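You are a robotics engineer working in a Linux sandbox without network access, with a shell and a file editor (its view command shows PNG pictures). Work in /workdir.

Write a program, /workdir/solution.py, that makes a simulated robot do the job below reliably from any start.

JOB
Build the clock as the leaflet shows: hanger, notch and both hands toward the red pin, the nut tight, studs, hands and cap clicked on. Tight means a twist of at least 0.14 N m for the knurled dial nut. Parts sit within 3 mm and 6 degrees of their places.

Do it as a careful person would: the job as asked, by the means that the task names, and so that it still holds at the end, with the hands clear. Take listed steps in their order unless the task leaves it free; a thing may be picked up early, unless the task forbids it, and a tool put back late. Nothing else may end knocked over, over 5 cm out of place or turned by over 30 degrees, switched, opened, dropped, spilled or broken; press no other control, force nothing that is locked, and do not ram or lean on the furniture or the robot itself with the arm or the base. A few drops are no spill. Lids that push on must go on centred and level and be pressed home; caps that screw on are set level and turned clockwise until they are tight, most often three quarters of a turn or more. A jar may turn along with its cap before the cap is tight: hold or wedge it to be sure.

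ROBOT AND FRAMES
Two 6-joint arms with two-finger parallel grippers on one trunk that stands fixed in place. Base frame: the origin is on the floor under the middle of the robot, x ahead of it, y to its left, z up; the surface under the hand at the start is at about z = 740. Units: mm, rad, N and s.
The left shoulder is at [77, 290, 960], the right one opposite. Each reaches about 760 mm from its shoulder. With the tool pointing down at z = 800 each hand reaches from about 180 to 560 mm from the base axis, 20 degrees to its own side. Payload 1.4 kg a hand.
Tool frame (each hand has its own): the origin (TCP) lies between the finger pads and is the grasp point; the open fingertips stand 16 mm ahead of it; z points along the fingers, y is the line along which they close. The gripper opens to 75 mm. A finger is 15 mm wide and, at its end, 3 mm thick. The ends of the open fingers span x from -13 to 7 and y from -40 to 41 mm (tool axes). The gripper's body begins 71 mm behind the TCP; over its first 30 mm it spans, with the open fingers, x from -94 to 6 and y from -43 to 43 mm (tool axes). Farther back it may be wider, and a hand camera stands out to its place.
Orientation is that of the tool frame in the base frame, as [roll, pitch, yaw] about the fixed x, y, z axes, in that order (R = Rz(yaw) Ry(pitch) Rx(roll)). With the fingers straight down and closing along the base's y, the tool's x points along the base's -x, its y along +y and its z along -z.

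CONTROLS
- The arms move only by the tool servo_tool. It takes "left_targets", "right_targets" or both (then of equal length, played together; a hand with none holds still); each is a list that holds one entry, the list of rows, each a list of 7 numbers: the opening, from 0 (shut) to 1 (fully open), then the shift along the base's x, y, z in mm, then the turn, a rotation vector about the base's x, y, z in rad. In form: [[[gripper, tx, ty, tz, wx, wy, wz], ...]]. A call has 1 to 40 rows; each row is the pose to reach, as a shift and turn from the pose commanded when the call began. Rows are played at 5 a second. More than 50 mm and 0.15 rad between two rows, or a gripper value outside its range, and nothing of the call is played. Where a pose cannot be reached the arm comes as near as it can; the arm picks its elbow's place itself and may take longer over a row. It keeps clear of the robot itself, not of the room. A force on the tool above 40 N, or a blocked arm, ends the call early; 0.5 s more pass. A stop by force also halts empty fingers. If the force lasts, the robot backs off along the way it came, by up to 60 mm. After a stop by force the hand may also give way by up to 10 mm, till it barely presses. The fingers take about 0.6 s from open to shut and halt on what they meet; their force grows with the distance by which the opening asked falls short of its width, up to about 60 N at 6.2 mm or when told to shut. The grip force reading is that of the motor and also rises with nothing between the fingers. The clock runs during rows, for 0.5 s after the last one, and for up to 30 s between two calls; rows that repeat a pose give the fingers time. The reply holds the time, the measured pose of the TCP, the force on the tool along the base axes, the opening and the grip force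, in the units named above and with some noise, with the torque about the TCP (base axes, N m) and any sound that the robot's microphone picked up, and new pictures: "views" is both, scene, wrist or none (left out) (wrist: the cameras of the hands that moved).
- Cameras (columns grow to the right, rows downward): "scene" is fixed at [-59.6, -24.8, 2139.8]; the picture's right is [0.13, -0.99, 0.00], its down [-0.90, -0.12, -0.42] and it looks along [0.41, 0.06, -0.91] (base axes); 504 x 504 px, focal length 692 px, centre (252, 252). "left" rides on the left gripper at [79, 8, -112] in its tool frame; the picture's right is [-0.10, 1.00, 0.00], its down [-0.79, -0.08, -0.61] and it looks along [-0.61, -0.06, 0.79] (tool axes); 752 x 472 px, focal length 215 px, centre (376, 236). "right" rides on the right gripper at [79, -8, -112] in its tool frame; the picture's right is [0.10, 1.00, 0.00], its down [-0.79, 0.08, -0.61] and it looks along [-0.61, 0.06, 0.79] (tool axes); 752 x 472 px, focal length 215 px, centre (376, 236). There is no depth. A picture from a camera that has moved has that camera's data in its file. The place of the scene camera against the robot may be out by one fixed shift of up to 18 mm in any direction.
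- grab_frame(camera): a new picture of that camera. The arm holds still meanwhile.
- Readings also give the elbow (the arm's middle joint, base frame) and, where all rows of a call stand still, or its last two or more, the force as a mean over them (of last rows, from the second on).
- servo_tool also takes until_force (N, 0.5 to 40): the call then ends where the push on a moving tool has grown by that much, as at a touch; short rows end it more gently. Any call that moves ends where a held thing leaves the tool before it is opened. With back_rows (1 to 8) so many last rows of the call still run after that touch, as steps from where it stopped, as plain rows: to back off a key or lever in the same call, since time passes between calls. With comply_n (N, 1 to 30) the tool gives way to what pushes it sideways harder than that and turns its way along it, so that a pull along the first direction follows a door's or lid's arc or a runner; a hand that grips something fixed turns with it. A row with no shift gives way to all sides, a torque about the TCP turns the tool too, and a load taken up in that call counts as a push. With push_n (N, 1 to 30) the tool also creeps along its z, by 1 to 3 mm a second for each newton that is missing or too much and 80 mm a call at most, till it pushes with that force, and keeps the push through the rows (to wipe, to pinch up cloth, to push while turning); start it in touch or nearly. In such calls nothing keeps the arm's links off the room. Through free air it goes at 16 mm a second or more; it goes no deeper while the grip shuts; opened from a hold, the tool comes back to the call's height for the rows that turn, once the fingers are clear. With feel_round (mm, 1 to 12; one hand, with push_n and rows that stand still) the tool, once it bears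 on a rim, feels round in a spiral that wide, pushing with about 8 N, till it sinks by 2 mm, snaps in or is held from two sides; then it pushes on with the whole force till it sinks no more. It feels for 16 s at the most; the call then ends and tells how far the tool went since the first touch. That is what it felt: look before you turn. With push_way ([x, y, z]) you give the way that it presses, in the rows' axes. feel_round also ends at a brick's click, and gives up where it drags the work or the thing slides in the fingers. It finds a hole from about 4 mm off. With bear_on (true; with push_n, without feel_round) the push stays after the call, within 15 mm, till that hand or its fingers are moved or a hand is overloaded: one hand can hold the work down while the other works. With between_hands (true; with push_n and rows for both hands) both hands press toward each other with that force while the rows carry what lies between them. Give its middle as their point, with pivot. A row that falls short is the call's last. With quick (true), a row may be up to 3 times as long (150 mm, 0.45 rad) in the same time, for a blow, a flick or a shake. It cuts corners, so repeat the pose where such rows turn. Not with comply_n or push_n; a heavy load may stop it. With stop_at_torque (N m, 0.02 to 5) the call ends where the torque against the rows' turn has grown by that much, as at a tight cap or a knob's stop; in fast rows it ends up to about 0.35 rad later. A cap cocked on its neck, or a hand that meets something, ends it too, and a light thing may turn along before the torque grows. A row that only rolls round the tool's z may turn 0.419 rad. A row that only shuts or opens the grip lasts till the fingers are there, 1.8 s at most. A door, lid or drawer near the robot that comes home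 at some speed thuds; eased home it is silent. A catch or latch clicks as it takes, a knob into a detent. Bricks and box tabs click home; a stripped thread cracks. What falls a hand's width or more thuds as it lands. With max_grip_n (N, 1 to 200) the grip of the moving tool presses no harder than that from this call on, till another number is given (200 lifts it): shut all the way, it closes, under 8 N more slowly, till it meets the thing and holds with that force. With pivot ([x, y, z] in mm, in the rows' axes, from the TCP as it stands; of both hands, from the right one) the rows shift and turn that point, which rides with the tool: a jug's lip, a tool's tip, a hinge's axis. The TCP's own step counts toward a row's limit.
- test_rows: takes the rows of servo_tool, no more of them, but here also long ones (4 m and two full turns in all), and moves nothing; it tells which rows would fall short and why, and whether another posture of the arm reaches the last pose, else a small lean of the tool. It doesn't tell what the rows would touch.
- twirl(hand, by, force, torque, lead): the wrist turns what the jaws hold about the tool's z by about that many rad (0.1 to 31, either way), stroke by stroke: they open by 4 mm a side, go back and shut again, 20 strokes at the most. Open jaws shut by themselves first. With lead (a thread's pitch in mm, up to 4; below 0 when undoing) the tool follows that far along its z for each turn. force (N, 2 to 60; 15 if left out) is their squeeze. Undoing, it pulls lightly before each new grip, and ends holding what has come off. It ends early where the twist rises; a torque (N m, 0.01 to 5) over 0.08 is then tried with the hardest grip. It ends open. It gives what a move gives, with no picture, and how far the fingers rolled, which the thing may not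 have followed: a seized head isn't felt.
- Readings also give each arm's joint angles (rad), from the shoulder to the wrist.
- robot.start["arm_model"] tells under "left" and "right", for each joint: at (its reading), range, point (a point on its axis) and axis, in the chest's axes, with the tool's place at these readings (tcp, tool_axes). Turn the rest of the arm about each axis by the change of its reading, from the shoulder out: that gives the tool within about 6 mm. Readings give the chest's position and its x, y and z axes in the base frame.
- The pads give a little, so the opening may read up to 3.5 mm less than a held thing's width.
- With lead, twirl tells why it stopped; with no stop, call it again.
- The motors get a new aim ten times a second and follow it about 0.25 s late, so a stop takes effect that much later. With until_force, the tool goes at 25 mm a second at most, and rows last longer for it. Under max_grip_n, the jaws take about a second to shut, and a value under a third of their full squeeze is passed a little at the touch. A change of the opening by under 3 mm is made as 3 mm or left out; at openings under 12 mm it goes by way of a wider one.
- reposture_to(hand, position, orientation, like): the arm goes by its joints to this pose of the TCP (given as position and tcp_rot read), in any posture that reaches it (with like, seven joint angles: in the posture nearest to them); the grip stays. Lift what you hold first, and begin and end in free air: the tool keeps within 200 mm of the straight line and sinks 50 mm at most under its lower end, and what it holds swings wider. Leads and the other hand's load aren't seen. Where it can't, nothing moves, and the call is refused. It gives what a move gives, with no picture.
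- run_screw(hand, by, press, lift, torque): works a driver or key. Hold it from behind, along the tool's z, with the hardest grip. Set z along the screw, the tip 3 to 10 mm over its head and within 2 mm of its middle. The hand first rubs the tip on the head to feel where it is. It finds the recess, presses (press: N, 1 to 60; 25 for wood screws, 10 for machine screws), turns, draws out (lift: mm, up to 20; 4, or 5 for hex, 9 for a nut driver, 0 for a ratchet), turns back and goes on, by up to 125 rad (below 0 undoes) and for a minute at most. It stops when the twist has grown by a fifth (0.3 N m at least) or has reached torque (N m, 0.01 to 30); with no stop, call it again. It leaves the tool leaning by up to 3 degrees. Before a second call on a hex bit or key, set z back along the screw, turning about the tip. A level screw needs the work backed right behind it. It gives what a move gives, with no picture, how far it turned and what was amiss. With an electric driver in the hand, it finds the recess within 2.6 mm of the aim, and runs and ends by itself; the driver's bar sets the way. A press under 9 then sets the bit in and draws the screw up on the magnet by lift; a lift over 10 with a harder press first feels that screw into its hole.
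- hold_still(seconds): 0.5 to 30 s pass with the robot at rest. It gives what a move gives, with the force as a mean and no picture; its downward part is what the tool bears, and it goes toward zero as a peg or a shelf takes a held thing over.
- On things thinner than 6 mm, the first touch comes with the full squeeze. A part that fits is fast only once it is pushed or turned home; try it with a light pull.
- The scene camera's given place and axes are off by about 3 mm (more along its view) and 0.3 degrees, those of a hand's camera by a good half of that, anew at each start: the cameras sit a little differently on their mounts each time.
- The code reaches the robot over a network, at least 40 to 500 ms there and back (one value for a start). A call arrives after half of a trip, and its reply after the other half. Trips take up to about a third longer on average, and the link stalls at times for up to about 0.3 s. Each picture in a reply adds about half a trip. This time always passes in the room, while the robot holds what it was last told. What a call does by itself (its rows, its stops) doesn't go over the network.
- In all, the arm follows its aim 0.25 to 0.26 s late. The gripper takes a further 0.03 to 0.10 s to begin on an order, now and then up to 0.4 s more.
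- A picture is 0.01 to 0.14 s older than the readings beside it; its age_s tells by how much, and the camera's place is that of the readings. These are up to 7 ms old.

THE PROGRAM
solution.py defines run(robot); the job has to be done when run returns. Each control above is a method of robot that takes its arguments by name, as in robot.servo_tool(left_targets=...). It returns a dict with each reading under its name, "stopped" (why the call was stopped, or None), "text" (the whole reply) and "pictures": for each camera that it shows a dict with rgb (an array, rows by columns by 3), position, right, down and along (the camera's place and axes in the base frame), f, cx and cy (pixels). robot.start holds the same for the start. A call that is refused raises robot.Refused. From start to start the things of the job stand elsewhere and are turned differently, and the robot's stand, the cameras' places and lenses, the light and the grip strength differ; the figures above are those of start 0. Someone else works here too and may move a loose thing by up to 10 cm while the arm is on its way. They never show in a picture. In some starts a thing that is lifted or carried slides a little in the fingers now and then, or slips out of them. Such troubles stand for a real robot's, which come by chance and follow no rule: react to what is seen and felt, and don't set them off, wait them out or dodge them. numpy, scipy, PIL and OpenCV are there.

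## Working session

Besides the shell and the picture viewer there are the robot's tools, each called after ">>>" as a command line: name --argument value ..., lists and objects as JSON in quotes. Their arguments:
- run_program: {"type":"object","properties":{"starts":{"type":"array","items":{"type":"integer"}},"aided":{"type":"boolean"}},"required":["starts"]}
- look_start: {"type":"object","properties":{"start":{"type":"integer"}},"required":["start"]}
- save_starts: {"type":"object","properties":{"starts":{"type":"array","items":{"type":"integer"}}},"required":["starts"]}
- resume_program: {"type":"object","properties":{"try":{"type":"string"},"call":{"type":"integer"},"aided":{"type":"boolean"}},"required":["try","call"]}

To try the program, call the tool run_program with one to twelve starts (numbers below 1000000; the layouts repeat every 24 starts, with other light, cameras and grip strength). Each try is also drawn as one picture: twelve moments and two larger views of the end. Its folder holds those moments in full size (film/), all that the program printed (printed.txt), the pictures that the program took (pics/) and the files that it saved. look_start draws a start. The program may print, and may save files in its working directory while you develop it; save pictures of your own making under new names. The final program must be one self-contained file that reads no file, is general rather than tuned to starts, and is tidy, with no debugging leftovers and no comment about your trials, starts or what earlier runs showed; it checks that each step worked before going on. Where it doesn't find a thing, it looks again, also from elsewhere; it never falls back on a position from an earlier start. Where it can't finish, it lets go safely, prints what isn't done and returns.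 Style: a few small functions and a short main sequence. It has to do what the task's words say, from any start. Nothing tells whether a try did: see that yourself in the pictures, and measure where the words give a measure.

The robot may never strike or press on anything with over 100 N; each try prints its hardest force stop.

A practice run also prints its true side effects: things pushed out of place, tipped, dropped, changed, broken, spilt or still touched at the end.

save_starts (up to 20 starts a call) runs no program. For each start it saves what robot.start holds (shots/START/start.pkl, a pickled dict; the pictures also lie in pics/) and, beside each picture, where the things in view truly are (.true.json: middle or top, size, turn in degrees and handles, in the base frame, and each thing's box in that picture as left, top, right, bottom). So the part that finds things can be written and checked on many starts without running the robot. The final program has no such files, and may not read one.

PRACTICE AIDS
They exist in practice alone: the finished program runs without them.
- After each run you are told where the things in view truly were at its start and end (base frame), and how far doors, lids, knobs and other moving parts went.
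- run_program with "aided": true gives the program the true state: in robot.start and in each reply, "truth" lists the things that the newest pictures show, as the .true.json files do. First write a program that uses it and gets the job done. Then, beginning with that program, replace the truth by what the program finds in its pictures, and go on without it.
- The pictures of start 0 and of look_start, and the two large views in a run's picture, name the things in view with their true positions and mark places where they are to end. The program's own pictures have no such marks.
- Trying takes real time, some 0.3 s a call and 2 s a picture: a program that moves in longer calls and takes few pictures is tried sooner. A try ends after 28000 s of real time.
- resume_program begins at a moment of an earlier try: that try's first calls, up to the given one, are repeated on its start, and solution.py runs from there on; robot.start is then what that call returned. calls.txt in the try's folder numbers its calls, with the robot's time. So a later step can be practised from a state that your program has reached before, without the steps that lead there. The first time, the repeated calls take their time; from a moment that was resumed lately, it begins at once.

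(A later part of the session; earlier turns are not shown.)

```bash
cd /workdir; ls; ls w runs; cat w/kin.py; cat w/devarm.py; cat solution.py
```

```text
pics
runs
shots
solution.py
start0
w
runs:
003_start20
004_start0
006_start0
006_start16
006_start7
007_start0
008_start0
009_start0

w:
__pycache__
a.png
cal0.pkl
cal0.py
cal1.py
cal16.pkl
cal2.py
cal3.py
cal7.pkl
devarm.py
geo0.py
kin.py
kin0.py
lay.py
leaf.png
mont.py
rect.py
scenes0.png
scenes1.png
scenes2.png
scenes3.png
t1.py
t2.py
t3.py
t4.py
t5.py
views0.pkl
import numpy as np
from scipy.spatial.transform import Rotation as Rot
def rx(a): c,s=np.cos(a),np.sin(a); return np.array([[1,0,0],[0,c,-s],[0,s,c]])
def ry(a): c,s=np.cos(a),np.sin(a); return np.array([[c,0,s],[0,1,0],[-s,0,c]])
def rz(a): c,s=np.cos(a),np.sin(a); return np.array([[c,-s,0],[s,c,0],[0,0,1]])
FL=np.array([[0,0,1],[0,1,0],[-1,0,0.]])
def toq(h,j):
    s=1 if h=='right' else -1
    return np.array([s*j[0],j[1],j[3]-np.pi/2,j[4],-s*(j[5]-np.pi/2),s*j[6]])
def chain(h,q):
    p=np.array([60,300. if h=='left' else -300.,960]);R=np.eye(3);out=[]
    for rot,ax,a,l in zip((rz,ry,ry,ry,rz,rx),(2,1,1,1,2,0),q,((20,0,0),(0,0,264),(245,0,60),(74,0,0),(0,0,0),(166.3,0,-44))):
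        R=R@rot(a);out.append((p,R[:,ax],R));p=p+R@l
    return p,R@FL,out
def fk(h,q): return chain(h,q)[:2]
def ik(h,p,R):
    R6=R@FL.T;w=p-R6@[166.3,0,-44]-[60,300. if h=='left' else -300.,960]
    az=np.arctan2(w[1],w[0]);M=rz(-az)@R6
    b=np.arcsin(np.clip(M[1,0],-1,1));pit=np.arctan2(-M[2,0],M[0,0]);c=np.arctan2(-M[1,2],M[1,1])
    x=np.hypot(w[0],w[1])-20-74*np.cos(pit);z=w[2]+74*np.sin(pit)
    l2=np.hypot(245,60);d=np.hypot(x,z)
    e=np.arccos(np.clip((d*d-264**2-l2**2)/(2*264*l2),-1,1))
    sh=np.arctan2(x,z)-np.arctan2(l2*np.sin(e),264+l2*np.cos(e))
    el=e-np.arctan2(245,60)
    return np.array([az,sh,el,pit-sh-el,b,c]),264+l2-d
def orient(yaw,tilt,roll=0):
    return rz(np.radians(yaw))@ry(np.pi-np.radians(tilt))@rz(np.radians(roll))
def rpy(v): return Rot.from_euler('xyz',v).as_matrix()
import os, pickle, time, sys
from kin import *
LOG=[]
class Arm:
    def __init__(s,robot,h):
        s.r=robot;s.h=h;s.p=np.array(robot.start[h+'_position']);s.R=rpy(robot.start[h+'_tcp_rot']);s.g=1
    def go(s,p,R,g=None,step=30,views=None,hold=2,**k):
        if g is not None:s.g=g
        d=np.array(p)-s.p;w=Rot.from_matrix(R@s.R.T).as_rotvec()
        n=int(max(1,np.ceil(np.linalg.norm(d)/step),np.ceil(np.linalg.norm(w)/.12)))
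        rows=[[s.g,*(d*(i/n)),*(w*(i/n))] for i in list(range(1,n+1))+[n]*hold]
        if views:k['views']=views
        o=s.r.servo_tool(**{s.h+'_targets':[rows]},**k)
        s.p=np.array(p,float);s.R=R
        LOG.append((s.h,s.p,R,o))
        e=np.round(o[s.h+'_position']-s.p,1)
        if o['stopped'] or np.abs(e).max()>12: print(s.h,s.p,e,o['stopped'])
        return o
    def cam(s,c,yaw,tilt,roll=0,**k):
        R=orient(yaw,tilt,roll);p=np.array(c)-R@[79,8 if s.h=='left' else -8,-112]
        q,m=ik(s.h,p,R);print('tcp',p.round(),q.round(2),round(m))
        return s.go(p,R,views='wrist',**k)
import sys
sys.path.insert(0,'/workdir/w')
from devarm import *
def run(robot):
    L=Arm(robot,'left');R=Arm(robot,'right')
    def snap():
        o=robot.grab_frame(camera='right');o2=robot.hold_still(seconds=.5);o2['pictures']=o['pictures'];LOG.append(('right',R.p,R.R,o2))
    L.go([400,120,900],orient(0,0),views='wrist')
    for g in (.75,.5,.25,0): L.go([400,120,900],orient(0,0),g=g,views='wrist',hold=5)
    R.go([330,-200,950],orient(40,30))
    R.cam([330,-150,915],20,45,g=0)
    L.go([400,60,900],orient(0,0),g=.4);snap()
    L.go([400,60,900],orient(-45,0),g=.4);snap()
    L.go([400,60,900],orient(-100,0),g=.4);snap()
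    L.go([400,60,900],orient(-20,0),g=.4);snap()
    L.go([400,120,900],orient(0,0),g=.4)
    R.cam([360,-150,900],30,52,g=0)
    L.go([360,60,900],orient(0,0),g=.4);snap()
    L.go([360,60,900],orient(0,40),g=.4);snap()
    L.go([400,120,900],orient(0,0),g=0)
    R.go([330,-300,950],orient(0,20))
    R.go([560,-420,850],orient(-14,62),g=0)
    R.go([560,-420,800],orient(-14,62),g=0,step=10)
    for z in range(797,750,-3):
        o=R.go([560,-420,z],orient(-14,62),hold=3);print(z,o['right_position'],o['right_tcp_rot'],o['right_mean force'],o['right_torque'])
        if o['right_position'][2]-z>16:break
    R.go(R.p,R.R,views='both')
    R.go([560,-420,850],orient(-14,62),g=0)
    pickle.dump((robot.start,LOG),open('log.pkl','wb'))
```

```bash
cd /workdir; cat w/cal0.py w/cal1.py w/cal2.py w/mont.py w/lay.py; ls runs/009_start0 runs/009_start0/pics
```

```text
import pickle,sys,json
sys.path.insert(0,'w')
from kin import *
import cv2
from scipy.optimize import least_squares
np.set_printoptions(precision=2,suppress=True,linewidth=200)
def chroma(rgb):
    l=np.log(cv2.GaussianBlur(rgb.astype('f4'),(0,0),.6)+4)
    c=np.dstack([l[...,0]-l[...,1],l[...,2]-l[...,1],l.mean(2)])
    v=c[::4,::4].reshape(-1,3);v=v[(v[:,0]<-.04)&(v[:,1]<-.1)&(v[:,0]>-.4)&(v[:,2]>3.9)]
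    return c-np.median(v,0)
def blobs(rgb):
    c=chroma(rgb);out=[]
    m=((np.hypot(np.maximum(c[...,0],0),c[...,1])>.13)|(c[...,0]<-.2)|(c[...,2]<-1.1)).astype('u1')
    n,l,st,ce=cv2.connectedComponentsWithStats(m)
    f=rgb.astype('f4')
    for k in range(1,n):
        x,y,w,h,a=st[k]
        if a<15 or a>2500 or x<3 or y<3 or x+w>748 or y+h>468: continue
        sl=np.s_[y-3:y+h+3,x-3:x+w+3];b=(l[sl]==k)
        col=np.median(c[sl][b],0)
        kind='white' if col[1]>.08 and col[2]>-.2 and col[0]>.1 else 'brass' if col[1]<-.3 and col[0]<.62 else 'red' if col[0]>.6 and col[1]>-.3 else None
        if not kind: continue
        s=c[sl][...,:2]@(col[:2]/(col[:2]@col[:2]))
        up=cv2.resize(s*cv2.dilate(b.astype('u1'),np.ones((3,3))),None,fx=4,fy=4,interpolation=cv2.INTER_CUBIC)>.45
        pts=np.argwhere(up)[:,::-1].astype('f4');H=cv2.convexHull(pts);M=cv2.moments(H)
        if M['m00']<10: continue
        out.append((kind,np.array([M['m10'],M['m01']])/M['m00']/4-.375+[x-3,y-3]))
    # dial holes
    teal=cv2.morphologyEx((c[...,0]<-.25).astype('u1'),cv2.MORPH_CLOSE,np.ones((15,15)))
    w=((c[...,0]>.1)&(c[...,2]>.1)&(c[...,1]>.05)).astype('u1')
    w2=cv2.morphologyEx(w,cv2.MORPH_CLOSE,np.ones((3,3)))
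    n,l,st,ce=cv2.connectedComponentsWithStats(w2)
    for k in range(1,n):
        x,y,ww,h,a=st[k]
        if a<20 or a>1500 or x<3 or y<3 or x+ww>748 or y+h>468: continue
        sl=np.s_[y-3:y+h+3,x-3:x+ww+3];b=(l[sl]==k).astype('u1')
        ring=(cv2.dilate(b,np.ones((7,7)))>0)&(cv2.dilate(b,np.ones((3,3)))==0)
        H=cv2.convexHull(np.argwhere(b)[:,::-1].astype('i4'));hull=cv2.fillConvexPoly(np.zeros_like(b),H,1)
        ring&=hull==0
        if ring.sum()==0 or (c[sl][...,0][ring]<-.05).mean()<.75: continue
        inner=cv2.erode(hull,np.ones((3,3)))>0
        if inner.sum()<5: continue
        g=f[sl].mean(2);top=np.percentile(g[b>0],70);d=np.clip(top*.8-g,0,None)*inner
        if d.max()<.15*top: continue
        yy,xx=np.mgrid[:d.shape[0],:d.shape[1]]
        out.append(('hole',np.array([(xx*d).sum(),(yy*d).sum()])/d.sum()+[x-3,y-3]))
    return out
def campose(P): return np.array([P['right'],P['down'],P['along']]).T,np.array(P['position'])
def ortho(R): u,_,v=np.linalg.svd(R);return u@v
def proj(R,p,X,f=215.2):
    c=(X-p)@R;return c[...,:2]/np.maximum(c[...,2:],1e-3)*f+[375.5,235.5]
def marks(truth):
    L=[]
    for t in truth:
        n=t['name'];c=np.array(t['centre'])
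        if 'stud' in n:L.append(('white',[*c[:2],749.7]))
        if 'rubber' in n:L.append(('red',[*c[:2],741.5]))
        if 'brass' in n:L.append(('brass',[*c[:2],740.8]))
        if 'nut' in n:L.append(('brass',[*c[:2],744.5]))
        if 'cap' in n:L.append(('brass',[*c[:2],745]))
        if 'poured' in n:
            L.append(('hole',[*c[:2],798]))
            for k in range(4):a=np.radians(t['yaw']+90*k);L.append(('hole',[c[0]+60*np.cos(a),c[1]+60*np.sin(a),798]))
    return [k for k,_ in L],np.array([p for _,p in L])
def load(run):
    st,L=pickle.load(open(f'runs/{run}/log.pkl','rb'))
    T={(t['name'],tuple(t['centre'])):t for o in [st]+[l[3] for l in L] for t in o['truth']}
    K,X=marks(T.values());V=[];prev={}
    for h,p,R,o in L:
        q=ik(h,np.array(o[h+'_position']),rpy(o[h+'_tcp_rot']))[0]
        dq=q-prev.get(h,q);prev[h]=q
        if not o.get('pictures'): continue
        P=o['pictures'][h];Rc,pc=campose(P);Rc=ortho(Rc)
        B=blobs(P['rgb'])
        rays=np.array([np.r_[(b[1]-[375.5,235.5])/215.2,1] for b in B]).reshape(-1,3);rays/=np.linalg.norm(rays,axis=1)[:,None]
        D=(X-pc)@Rc;D/=np.linalg.norm(D,axis=1)[:,None]
        cand=[(i,j) for i in range(len(B)) for j in range(len(X)) if B[i][0]==K[j] and rays[i]@D[j]>np.cos(.2)]
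        best=[]
        for a in cand:
            for b in cand:
                if a[0]<b[0] and a[1]!=b[1]:
                    r=Rot.align_vectors(rays[[a[0],b[0]]],D[[a[1],b[1]]])[0]
                    if r.magnitude()>.2: continue
                    E=r.apply(D);g=[(i,j) for i,j in cand if rays[i]@E[j]>np.cos(.035)]
                    if len(g)>len(best):best=g
        Rt=rpy(o[h+'_tcp_rot']);pt=np.array(o[h+'_position'])
        V.append(dict(h=h,q=q,dq=dq,qc=ik(h,p,R)[0],Rc=Rc,pc=pc,m=[(B[i][1],j) for i,j in best] if len(best)>=3 else [],rgb=P['rgb'],B=B,mount=(Rt.T@Rc,Rt.T@(pc-pt)),op=o[h+'_opening']))
    return K,X,V
if __name__=='__main__':
  for s in (0,7,16):
    K,X,V=load(f'006_start{s}')
    pickle.dump((K,X,V),open(f'w/cal{s}.pkl','wb'))
    print(s,[len(v['m']) for v in V])
    for h in('left','right'):
        M=np.array([np.r_[v['mount'][1],np.degrees(Rot.from_matrix(v['mount'][0]).as_rotvec())] for v in V if v['h']==h]);print(h,M.mean(0),M.std(0))
import sys;sys.path.insert(0,'w')
from cal0 import *
MASS=[(1,[0,0,132],1.2),(2,[122,0,60],.9),(3,[50,0,20],.45),(4,[30,0,0],.4),(5,[60,0,0],.6)]
def grav(h,q):
    p,R,J=chain(h,q);t=np.zeros(6)
    for k,c,m in MASS:
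        x=J[k][0]+J[k][2]@c
        for j in range(k+1): t[j]+=np.cross((x-J[j][0])/1000,[0,0,-9.81*m])@J[j][1]
    return t
MOUNT={'left':([78.95,7.8,-112.7],[-28.44,-31.33,91.8]),'right':([79.4,-7.65,-112.2],[-30.58,-27.7,81.15])}
def fit(K,X,V,h,use,verbose=True):
    V=[v for v in V if v['h']==h and len(v['m'])>=3]
    for v in V: v['g']=grav(h,v['q'])
    mp=np.array(MOUNT[h][0]);mR=Rot.from_rotvec(MOUNT[h][1],degrees=True).as_matrix()
    groups={'off':(6,.05),'mp':(3,2.5),'mr':(3,.005),'g':(6,.02),'gs':(6,.01),'dq':(6,.01),'e':(6,.01),'sc':(6,.02),'base':(3,3),'baser':(2,.02),'sin':(12,.02)}
    sig=np.concatenate([np.full(groups[k][0],groups[k][1]) for k in use])
    def unpack(x):
        d={k:np.zeros(n) for k,(n,_) in groups.items()};i=0
        for k in use:n=groups[k][0];d[k]=x[i:i+n];i+=n
        return d,x[i:].reshape(-1,3)
    def pose(d,v):
        dq=d['off']+d['g']*v['g']+d['gs']*np.tanh(v['g']/.05)+d['dq']*np.tanh(v['dq']/.02)+d['e']*np.clip((v['qc']-v['q'])/.01,-1,1)+d['sc']*v['q']+d['sin'][:6]*np.sin(v['q'])+d['sin'][6:]*np.cos(v['q'])
        p,R=fk(h,v['q']+dq);B=Rot.from_rotvec([*d['baser'],0]).as_matrix();o=chain(h,v['q'])[2][0][0];p=B@(p-o)+o+d['base'];R=B@R
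        return R@mR@Rot.from_rotvec(d['mr']).as_matrix(),p+R@(mp+d['mp'])
    def res(x,raw=False):
        d,dX=unpack(x);r=[]
        for v in V:
            R,p=pose(d,v);j=[m[1] for m in v['m']]
            r.append(proj(R,p,(X+dX)[j])-np.array([m[0] for m in v['m']]))
        if raw:return r
        r=np.concatenate(r);e=np.linalg.norm(r,axis=1)[:,None]/.4;r=r/.4*np.sqrt(np.log1p(e*e/4)*4+1e-12)/(e+1e-6)
        return np.r_[r.ravel(),x[:len(sig)]/sig,dX.ravel()/.5]
    x=least_squares(res,np.zeros(len(sig)+X.size),x_scale=np.r_[sig,np.full(X.size,.5)],max_nfev=40).x
    d,dX=unpack(x);r=res(x,True);e=np.linalg.norm(np.concatenate(r),axis=1)
    print(h,use,'median %.2f p90 %.2f'%(np.median(e),np.percentile(e,90)))
    if verbose:
        for k in use: print('    ',k,d[k] if k in('mp','base') else np.degrees(d[k]))
    return d,dX,r,V,pose
if __name__=='__main__':
  for s in (0,7,16):
    K,X,V=pickle.load(open(f'w/cal{s}.pkl','rb'))
    for h in('left','right'):
        fit(K,X,V,h,['off','mp','mr'],False)
        fit(K,X,V,h,['off','mp','mr','g'])
        fit(K,X,V,h,['off','mp','mr','g','gs','dq','e','sc','base','baser'])
import os;os.environ['OMP_NUM_THREADS']='1';os.environ['OPENBLAS_NUM_THREADS']='1'
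import sys;sys.path.insert(0,'w')
from cal1 import *
AX=np.eye(3)[[2,1,1,1,2,0]];LK=np.array([(20,0,0),(0,0,264),(245,0,60),(74,0,0),(0,0,0),(166.3,0,-44.)])
def rv(w): return Rot.from_rotvec(w).as_matrix()
G={'off':(6,.04),'mp':(3,2.5),'mr':(3,.004),'g':(6,.015),'gs':(6,.01),'dq':(6,.005),'e':(6,.005),'sc':(6,.02),'base':(3,10),'baser':(2,.02),'sin':(12,.02),'len':(18,2.),'tw':(18,.01),'g4':(1,.015),'gs4':(1,.01),'ls':(1,.02),'bend':(1,.005)}
def fit(K,X,V,h,use,verbose=True,xs=.4):
    V=[v for v in V if v['h']==h and len(v['m'])>=3]
    Q=np.array([v['q'] for v in V]);g=np.array([grav(h,q) for q in Q]);DQ=np.array([v['dq'] for v in V]);E=np.array([v['qc'] for v in V])-Q
    vi=np.array([i for i,v in enumerate(V) for m in v['m']]);xi=np.array([m[1] for v in V for m in v['m']]);uv=np.array([m[0] for v in V for m in v['m']])
    mp=np.array(MOUNT[h][0]);mR=Rot.from_rotvec(MOUNT[h][1],degrees=True).as_matrix()
    sig=np.concatenate([np.full(*G[k]) for k in use])
    def unpack(x):
        d={k:np.zeros(n) for k,(n,_) in G.items()};i=0
        for k in use:n=G[k][0];d[k]=x[i:i+n];i+=n
        return d,x[i:].reshape(-1,3)
    def pose(d):
        q=Q+d['off']+d['g']*g+d['gs']*np.tanh(g/.05)+d['dq']*np.tanh(DQ/.02)+d['e']*np.clip(E/.01,-1,1)+d['sc']*Q+d['sin'][:6]*np.sin(Q)+d['sin'][6:]*np.cos(Q)
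        q[:,3]+=d['g4']*g[:,3]+d['gs4']*np.tanh(g[:,3]/.05)
        R=rv([*d['baser'],0])[None];p=np.array([60,300. if h=='left' else -300.,960])+d['base']
        for j in range(6):
            R=R@rv(q[:,j,None]*AX[j]);p=p+R@(LK[j]*(1+d['ls'])+d['len'][3*j:3*j+3]);R=R@rv(d['tw'][3*j:3*j+3])
        R=R@FL
        return R@mR@rv(d['mr']),p+R@(mp+d['mp'])
    def raw(x):
        d,dX=unpack(x);R,p=pose(d);c=np.einsum('ni,nij->nj',(X+dX)[xi]-p[vi],R[vi])
        return c[:,:2]/c[:,2:]*215.2+[375.5,235.5]-uv
    def res(x):
        r=raw(x);e=np.linalg.norm(r,axis=1)[:,None]/.3;r=r/.3*np.sqrt(np.log1p(e*e/4)*4+1e-12)/(e+1e-6)
        return np.r_[r.ravel(),x[:len(sig)]/sig,x[len(sig):]/xs]
    x=np.zeros(len(sig)+X.size);sc=np.r_[sig,np.full(X.size,.5)]
    x=least_squares(lambda x:np.r_[raw(x).ravel()/2,x/sc],x,x_scale=sc,loss='soft_l1',max_nfev=10).x
    o=least_squares(res,x,x_scale=sc,max_nfev=30);x=o.x
    d,dX=unpack(x);r=raw(x);e=np.linalg.norm(r,axis=1)
    if verbose is not None: print(h,use,'cost %.0f median %.2f p90 %.2f'%(o.cost,np.median(e),np.percentile(e,90)))
    if verbose:
        print('    ',*[f"{k} {d[k] if k in('mp','base','len','ls') else np.degrees(d[k])}" for k in use])
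    return dict(d=d,dX=dX,r=r,V=V,pose=pose(d),cost=o.cost,e=e,vi=vi,xi=xi)
if __name__=='__main__':
  D={s:pickle.load(open(f'w/cal{s}.pkl','rb')) for s in (0,7,16)}
  b=['off','mp','mr','base','baser']
  for use in [b,b+['g'],b+['g4'],b+['gs4'],b+['g','gs'],b+['g','dq'],b+['g','e'],b+['g','sc'],b+['g','sin'],b+['g','len'],b+['g','tw'],b+['g','gs','dq'],b+['g','gs','dq','len','tw','sin']]:
    F=[fit(*D[s],h,use,None) for s in D for h in('left','right')]
    print(use[5:],[int(f['cost']) for f in F],[round(float(np.median(f['e'])),2) for f in F])
import sys
from PIL import Image, ImageDraw
def mont(files,out,cols=2,crop=None,scale=1):
    ims=[]
    for f in files:
        im=Image.open(f).convert('RGB')
        if crop: im=im.crop(crop)
        if scale!=1: im=im.resize((int(im.width*scale),int(im.height*scale)),Image.BICUBIC)
        ImageDraw.Draw(im).text((3,3),f.split('/')[-1][:-4],fill=(255,255,0))
        ims.append(im)
    w=max(i.width for i in ims);h=max(i.height for i in ims)
    M=Image.new('RGB',(w*min(cols,len(ims)),h*((len(ims)+cols-1)//cols)))
    for k,i in enumerate(ims): M.paste(i,(k%cols*w,k//cols*h))
    M.save(out)
if __name__=='__main__':
    import argparse
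    a=argparse.ArgumentParser();a.add_argument('f',nargs='+');a.add_argument('-o',default='w/a.png');a.add_argument('-c',type=int,default=2);a.add_argument('-b');a.add_argument('-s',type=float,default=1)
    a=a.parse_args()
    mont(a.f,a.o,a.c,tuple(map(int,a.b.split(','))) if a.b else None,a.s)
import pickle, numpy as np, json,sys
np.set_printoptions(precision=1,suppress=True,linewidth=200)
for i in map(int,sys.argv[1:]):
    s=pickle.load(open(f'shots/{i}/start.pkl','rb'))
    T={}
    for c in ['scene','left','right']:
        for t in json.load(open(f'shots/{i}/pics/000_{c}.true.json'))['things']:
            T[(t['name'],tuple(t['centre']))]=t
    print(i,i%24,'L',s['left_position'],'R',s['right_position'],'cam',s['pictures']['scene']['position'],s['pictures']['scene']['f'])
    print('    ', ' '.join('%s(%d,%d,%d|%d%s)'%(''.join(w[:3] for w in k[0].split()[-2:]),*k[1],t['yaw'],'' if not t['tilt'] else ' TILT%d'%t['tilt']) for k,t in sorted(T.items())))
runs/009_start0:
calls.txt
film
film.png
log.pkl
pics
printed.txt
solution.py

runs/009_start0/pics:
000_left.json
000_left.png
000_right.json
000_right.png
000_scene.json
000_scene.png
001_left.json
001_left.png
002_left.json
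002_left.png
003_left.json
003_left.png
005_left.json
005_left.png
006_left.json
006_left.png
009_right.json
009_right.png
011_right.json
011_right.png
015_right.json
015_right.png
019_right.json
019_right.png
023_right.json
023_right.png
026_right.json
026_right.png
029_right.json
029_right.png
033_right.json
033_right.png
060_right.json
060_right.png
060_scene.json
060_scene.png
```

```bash
cd /workdir; P=runs/009_start0/pics; python3 w/mont.py $P/011_right.png $P/015_right.png $P/019_right.png $P/023_right.png $P/029_right.png $P/033_right.png -c 2; cat runs/009_start0/printed.txt; python3 w/lay.py $(seq 0 23)
```

```text
tcp [454. -96. 892.] [ 0.51  0.25  0.5   0.04 -0.11  0.11] 201
tcp [475. -75. 893.] [ 0.49  0.3   0.51 -0.15  0.03 -0.02] 204
797 [562.0, -419.4, 801.7] [-3.133, 1.082, 2.911] [-0.16, 0.12, 1.18] [-0.04, 0.0, 0.04]
794 [561.1, -419.1, 795.9] [-3.133, 1.077, 2.911] [-1.05, 0.54, 1.95] [0.01, 0.02, 0.0]
791 [561.5, -418.9, 793.3] [-3.133, 1.078, 2.911] [-1.19, 0.21, 1.77] [-0.01, 0.04, 0.05]
788 [560.7, -419.3, 789.5] [-3.133, 1.075, 2.911] [-2.1, 0.93, 1.9] [-0.03, 0.03, 0.03]
785 [561.5, -419.4, 788.1] [-3.133, 1.082, 2.911] [0.24, 0.33, 2.25] [0.01, 0.02, -0.01]
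782 [560.5, -418.9, 782.5] [-3.133, 1.075, 2.911] [-2.34, 0.64, 2.41] [-0.01, 0.01, 0.04]
779 [560.3, -419.2, 780.2] [-3.133, 1.075, 2.909] [-1.8, 0.67, 1.64] [-0.01, 0.04, 0.02]
776 [560.5, -419.1, 776.9] [-3.133, 1.075, 2.912] [-2.33, 0.45, 1.82] [0.02, 0.02, 0.01]
773 [560.1, -419.1, 774.1] [-3.133, 1.074, 2.911] [-1.85, 0.49, 3.81] [0.15, 0.67, 0.02]
770 [560.2, -418.7, 773.8] [-3.133, 1.074, 2.911] [-3.35, 1.0, 6.18] [0.2, 0.77, 0.03]
767 [560.3, -418.4, 773.5] [-3.133, 1.074, 2.911] [-4.65, 0.76, 8.19] [0.28, 1.12, 0.06]
764 [560.2, -418.7, 773.2] [-3.133, 1.074, 2.911] [-4.2, 0.95, 10.03] [0.4, 1.56, 0.03]
761 [560.2, -419.0, 772.9] [-3.133, 1.073, 2.91] [-6.41, 1.43, 13.17] [0.44, 1.91, 0.03]
right [ 560. -420.  758.] [ 0.1  1.5 14.3] None
758 [560.1, -418.5, 772.3] [-3.133, 1.073, 2.911] [-9.11, 1.67, 18.22] [0.64, 2.74, 0.06]
right [ 560. -420.  755.] [ 0.   1.3 17. ] None
755 [560.0, -418.7, 772.0] [-3.133, 1.072, 2.909] [-9.05, 1.73, 19.6] [0.73, 2.98, 0.05]
right [ 560. -420.  755.] [ 0.1  1.3 17. ] None
0 0 L [303.8, 137.3, 979.5] R [274.9, -442.7, 977.0] cam [ -59.6  -24.8 2139.8] 692.4
     brawas(513,-109,741|163) cencap(397,73,745|-75) clomov(321,99,769|75) houstu(386,-160,747|162) houstu(412,-64,747|130) houstu(484,-323,747|104) houstu(671,-122,747|149) dianut(369,-5,744|168) minhan(454,424,744|110) poudia(575,285,795|-125) rubwas(388,-110,741|148) houhan(497,338,744|-66)
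1 1 L [325.5, 222.6, 979.5] R [296.3, -401.6, 976.9] cam [ 389.1 -337.6 1803.7] 517.5
     brawas(417,-90,741|150) cencap(397,-214,745|-32) clomov(448,269,769|-179) houstu(396,-280,747|159) houstu(415,165,747|-145) houstu(477,-3,747|-29) houstu(536,-261,747|-98) dianut(607,-251,744|29) minhan(681,236,744|-49) poudia(625,335,795|-125) rubwas(405,-10,741|-151) houhan(454,391,744|-115)
2 2 L [299.1, 146.6, 1016.8] R [298.0, -149.5, 1027.7] cam [ 296.9 -750.8 1406.5] 473.0
     brawas(354,-180,741|-173) cencap(537,-195,745|151) clomov(382,207,769|-147) houstu(392,-348,747|-153) houstu(492,-200,747|-72) houstu(687,-255,747|-155) houstu(739,-244,747|-104) dianut(743,-293,744|-12) minhan(645,122,744|137) poudia(575,235,795|-125) rubwas(405,-72,741|-155) houhan(494,274,744|88)
3 3 L [287.6, 272.7, 1002.1] R [294.8, -404.5, 977.3] cam [ 241.1  220.8 1843.2] 481.4
     brawas(418,-109,741|-153) cencap(370,-135,745|-70) clomov(405,124,769|-108) houstu(399,-54,747|101) houstu(478,8,747|132) houstu(631,-250,747|27 TILT92) houstu(643,-111,747|-4) dianut(382,57,744|97) minhan(465,330,744|-59) poudia(625,335,795|-125) rubwas(518,-27,741|-171) houhan(415,502,744|-2)
4 4 L [292.8, 300.6, 979.1] R [303.5, -388.2, 975.6] cam [ 186.9 1224.1 1574.9] 692.4
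     brawas(322,-77,741|-164) cencap(626,-52,745|-165) clomov(382,310,769|104) houstu(372,174,747|173) houstu(403,59,747|-85) houstu(595,-126,747|37) houstu(656,144,747|-102) dianut(272,-45,744|158) minhan(382,562,744|-18) poudia(575,335,795|-125) rubwas(502,-37,741|-145) houhan(395,209,744|81)
5 5 L [283.2, 179.4, 1004.4] R [268.9, -57.2, 979.0] cam [ 148.6  -26.4 1802.3] 543.0
     brawas(431,50,741|167) cencap(494,-6,745|-36) clomov(322,118,769|-63) houstu(459,-198,747|-167) houstu(543,-36,747|-160) houstu(544,18,747|69) houstu(672,169,747|5) dianut(553,-227,744|55) minhan(467,442,744|-132) poudia(575,385,795|-125) rubwas(375,17,741|154) houhan(431,227,744|173)
6 6 L [308.4, 128.0, 979.5] R [307.3, -131.0, 979.4] cam [ 229.9 -684.  1170.3] 482.2
     brawas(418,-158,741|179) cencap(578,-30,745|38) clomov(643,-6,769|-177) houstu(370,-154,747|-128) houstu(412,-58,747|148) houstu(466,-173,747|-9) houstu(706,150,747|137) dianut(522,-35,744|-119) minhan(500,428,744|-103) poudia(575,335,795|-125) rubwas(502,-119,741|-165) houhan(348,133,744|-134)
7 7 L [344.3, 325.3, 979.3] R [302.3, -386.4, 976.4] cam [ 325.8  -14.7 1891.8] 520.2
     brawas(435,33,741|-174) cencap(720,158,745|-119) clomov(406,136,769|-59) houstu(531,54,747|118) houstu(535,329,747|70) houstu(599,-244,747|29) houstu(638,-205,747|172) dianut(457,-185,744|122) minhan(385,319,744|-170) poudia(625,385,795|-125) rubwas(485,44,741|152) houhan(444,472,744|148)
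8 8 L [282.3, 277.7, 979.1] R [271.1, -29.4, 979.2] cam [ 236.1 -747.  1062.3] 444.9
     brawas(358,-102,741|-174) cencap(358,131,745|-179) clomov(307,294,769|119) houstu(428,-254,747|146) houstu(581,-10,747|-54 TILT180) houstu(606,230,747|-103) houstu(690,143,747|59) dianut(720,-173,744|84) minhan(376,522,744|-29) poudia(575,335,795|-125) rubwas(478,-13,741|147) houhan(446,272,744|169)
9 9 L [349.0, 248.9, 978.3] R [283.0, -430.7, 976.3] cam [ 124.1 1216.  1216.3] 678.8
     brawas(403,-139,741|160) cencap(594,-138,745|132) clomov(332,143,769|178) houstu(350,-98,747|12) houstu(417,-23,747|118) houstu(541,-318,747|-81) houstu(558,-406,747|-37) dianut(432,-229,744|-174) minhan(498,210,744|98) poudia(625,235,795|-125) rubwas(542,-152,741|-174) houhan(519,421,744|110)
10 10 L [290.8, 164.7, 1021.0] R [286.3, -431.5, 978.2] cam [  -9.6 -446.2 1672. ] 569.9
     brawas(470,-145,741|168) cencap(376,12,745|37) clomov(352,184,769|108) houstu(367,74,747|62) houstu(533,-246,747|66) houstu(538,-78,747|-140) dianut(611,-115,744|-21) minhan(585,465,744|-71) poudia(575,335,795|-125) rubwas(320,51,741|178) houhan(357,471,744|-87)
11 11 L [292.6, 164.8, 1005.2] R [309.9, -126.7, 978.8] cam [  238.1 -1149.7  1115.2] 666.8
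     brawas(410,-115,741|-169) cencap(444,-218,745|-72) clomov(409,219,769|177) houstu(402,-60,747|4) houstu(450,-113,747|-137) houstu(679,-231,747|175) houstu(767,-245,747|55) dianut(392,-218,744|98) minhan(350,28,744|147) poudia(625,235,795|-125) rubwas(522,-140,741|-173) houhan(445,122,744|94)
12 12 L [316.5, 112.9, 979.2] R [293.7, -161.1, 979.2] cam [  33.4   94.9 1783.2] 579.2
     brawas(450,-209,741|163) cencap(551,-51,745|175) clomov(249,102,769|-137) houstu(362,-230,747|136) houstu(431,-38,747|44) houstu(535,-59,746|58 TILT48) houstu(611,-173,747|-159) dianut(521,-116,744|-163) minhan(492,181,744|-61) poudia(575,285,795|-125) rubwas(484,-56,741|170) houhan(364,-35,744|-52)
13 13 L [283.7, 305.9, 1030.6] R [309.1, -375.4, 976.3] cam [ 286.8   21.1 1915.9] 590.9
     brawas(401,-68,741|151) cencap(516,-95,745|46) clomov(265,294,769|178) houstu(397,-116,747|-39) houstu(435,52,747|161) houstu(509,226,747|48) houstu(597,-189,747|20) dianut(327,-77,744|-45) minhan(317,407,744|2) poudia(575,385,795|-125) rubwas(337,58,741|165) houhan(349,252,744|151)
14 14 L [305.4, 251.9, 979.1] R [289.8, -417.0, 975.8] cam [ 301.8  -51.5 1868.1] 429.8
     brawas(358,-59,741|149) cencap(526,-100,745|176) clomov(338,260,769|-107) houstu(341,-113,747|-153) houstu(405,-68,747|-164) houstu(631,-278,747|-173) dianut(638,-219,744|126) minhan(315,335,744|68) poudia(575,285,795|-125) rubwas(404,-25,741|-169) houhan(474,511,744|151)
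15 15 L [286.7, 173.9, 1017.2] R [275.9, -440.3, 1000.0] cam [ 121.3  -30.1 1843.5] 457.6
     brawas(378,-166,741|147) cencap(397,-270,745|-66) clomov(313,246,769|69) houstu(242,-227,747|85) houstu(437,70,747|11) houstu(533,-55,747|-18) dianut(470,-239,744|98) minhan(382,4,744|107) poudia(575,285,795|-125) rubwas(474,-78,741|179) houhan(537,185,744|-63)
16 16 L [304.5, 139.9, 978.7] R [301.9, -142.3, 979.2] cam [ 199.9 -794.  1075.5] 520.8
     brawas(424,-52,741|-160) cencap(351,-191,745|-110) clomov(369,248,769|149) houstu(400,-168,747|168) houstu(482,-345,747|82) houstu(604,-321,747|-158) houstu(667,-101,747|132) dianut(355,-86,744|39) minhan(466,465,744|-6) poudia(575,285,795|-125) rubwas(422,-108,741|-177) houhan(438,170,744|-6)
17 17 L [301.9, 255.1, 1008.8] R [294.7, -407.0, 977.4] cam [ 182.8 -218.2 1818.1] 649.5
     brawas(412,-97,741|180) cencap(668,118,745|7) clomov(361,345,769|90) houstu(390,35,747|-157) houstu(533,-74,747|0) houstu(611,-84,747|157) houstu(642,-117,747|5) dianut(341,-50,744|104) minhan(228,320,744|151) poudia(575,335,795|-125) rubwas(336,36,741|163) houhan(462,328,744|93)
18 18 L [307.2, 251.1, 1030.0] R [263.0, -76.1, 979.1] cam [  326.6 -1131.7  1187.9] 692.4
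     brawas(508,44,741|-161) cencap(435,126,745|-179) clomov(346,300,769|-166) houstu(378,-89,747|52) houstu(408,220,747|14) houstu(572,-245,747|-135) houstu(590,10,747|118) dianut(364,-187,744|-75) minhan(502,495,744|62) poudia(575,385,795|-125) rubwas(384,28,741|-157) houhan(628,307,744|61)
19 19 L [325.2, 222.1, 979.2] R [296.8, -406.3, 976.3] cam [ 278.9   -8.9 1911. ] 536.1
     brawas(411,-37,741|144) cencap(739,-190,745|-33) clomov(362,230,769|-40) houstu(396,-202,747|74) houstu(482,-152,747|-148) houstu(581,16,747|-65) houstu(632,269,747|-139) dianut(447,103,744|-92) minhan(468,247,744|99) poudia(625,385,795|-125) rubwas(404,82,741|-168) houhan(499,446,744|-71)
20 20 L [339.8, 203.3, 979.2] R [275.7, -441.8, 1006.1] cam [ 285.9 -215.5 1860. ] 577.9
     brawas(563,-4,741|150) cencap(732,56,745|145) clomov(396,105,769|92) houstu(426,-118,756|154) houstu(456,-35,747|-61) houstu(540,-174,747|26) houstu(636,242,747|109) dianut(419,-113,744|-165) minhan(388,196,744|-106) poudia(625,335,795|-125) rubwas(493,16,741|169) houhan(509,242,744|-84)
21 21 L [306.9, 132.8, 1008.1] R [257.5, -465.9, 977.5] cam [   68.9 -1256.7  1140.7] 692.4
     brawas(398,-190,741|-176) clomov(379,105,769|4) houstu(339,-247,747|-154) houstu(520,-163,747|4) houstu(558,-183,747|2 TILT92) houstu(682,-386,747|121) dianut(456,-379,744|86) minhan(481,100,744|-103) poudia(575,185,795|-125) rubwas(513,-240,741|175) houhan(539,305,744|-97)
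22 22 L [269.9, 49.9, 979.7] R [324.0, -225.8, 979.3] cam [ 179.8  699.6 1215.9] 547.1
     brawas(471,-363,741|177) cencap(344,-545,745|-58) clomov(303,119,769|70) houstu(283,-362,747|-93) houstu(438,-36,747|149) houstu(643,-248,747|76) houstu(649,-286,747|-114) dianut(389,-119,744|21) minhan(424,65,744|-68) poudia(575,85,795|-125) rubwas(455,-250,741|-146) houhan(567,170,744|-94)
23 23 L [274.1, 282.8, 978.8] R [271.9, -21.6, 979.0] cam [ 197.3  221.4 1817.8] 522.1
     brawas(373,58,741|-156) cencap(390,3,745|-59) clomov(418,145,769|-5) houstu(531,-36,747|-117) houstu(569,38,747|60) houstu(575,77,747|145) houstu(680,125,747|-116) dianut(319,206,744|64) minhan(501,286,744|-165) poudia(575,385,795|-125) rubwas(468,44,741|164) houhan(279,472,744|-16)
```

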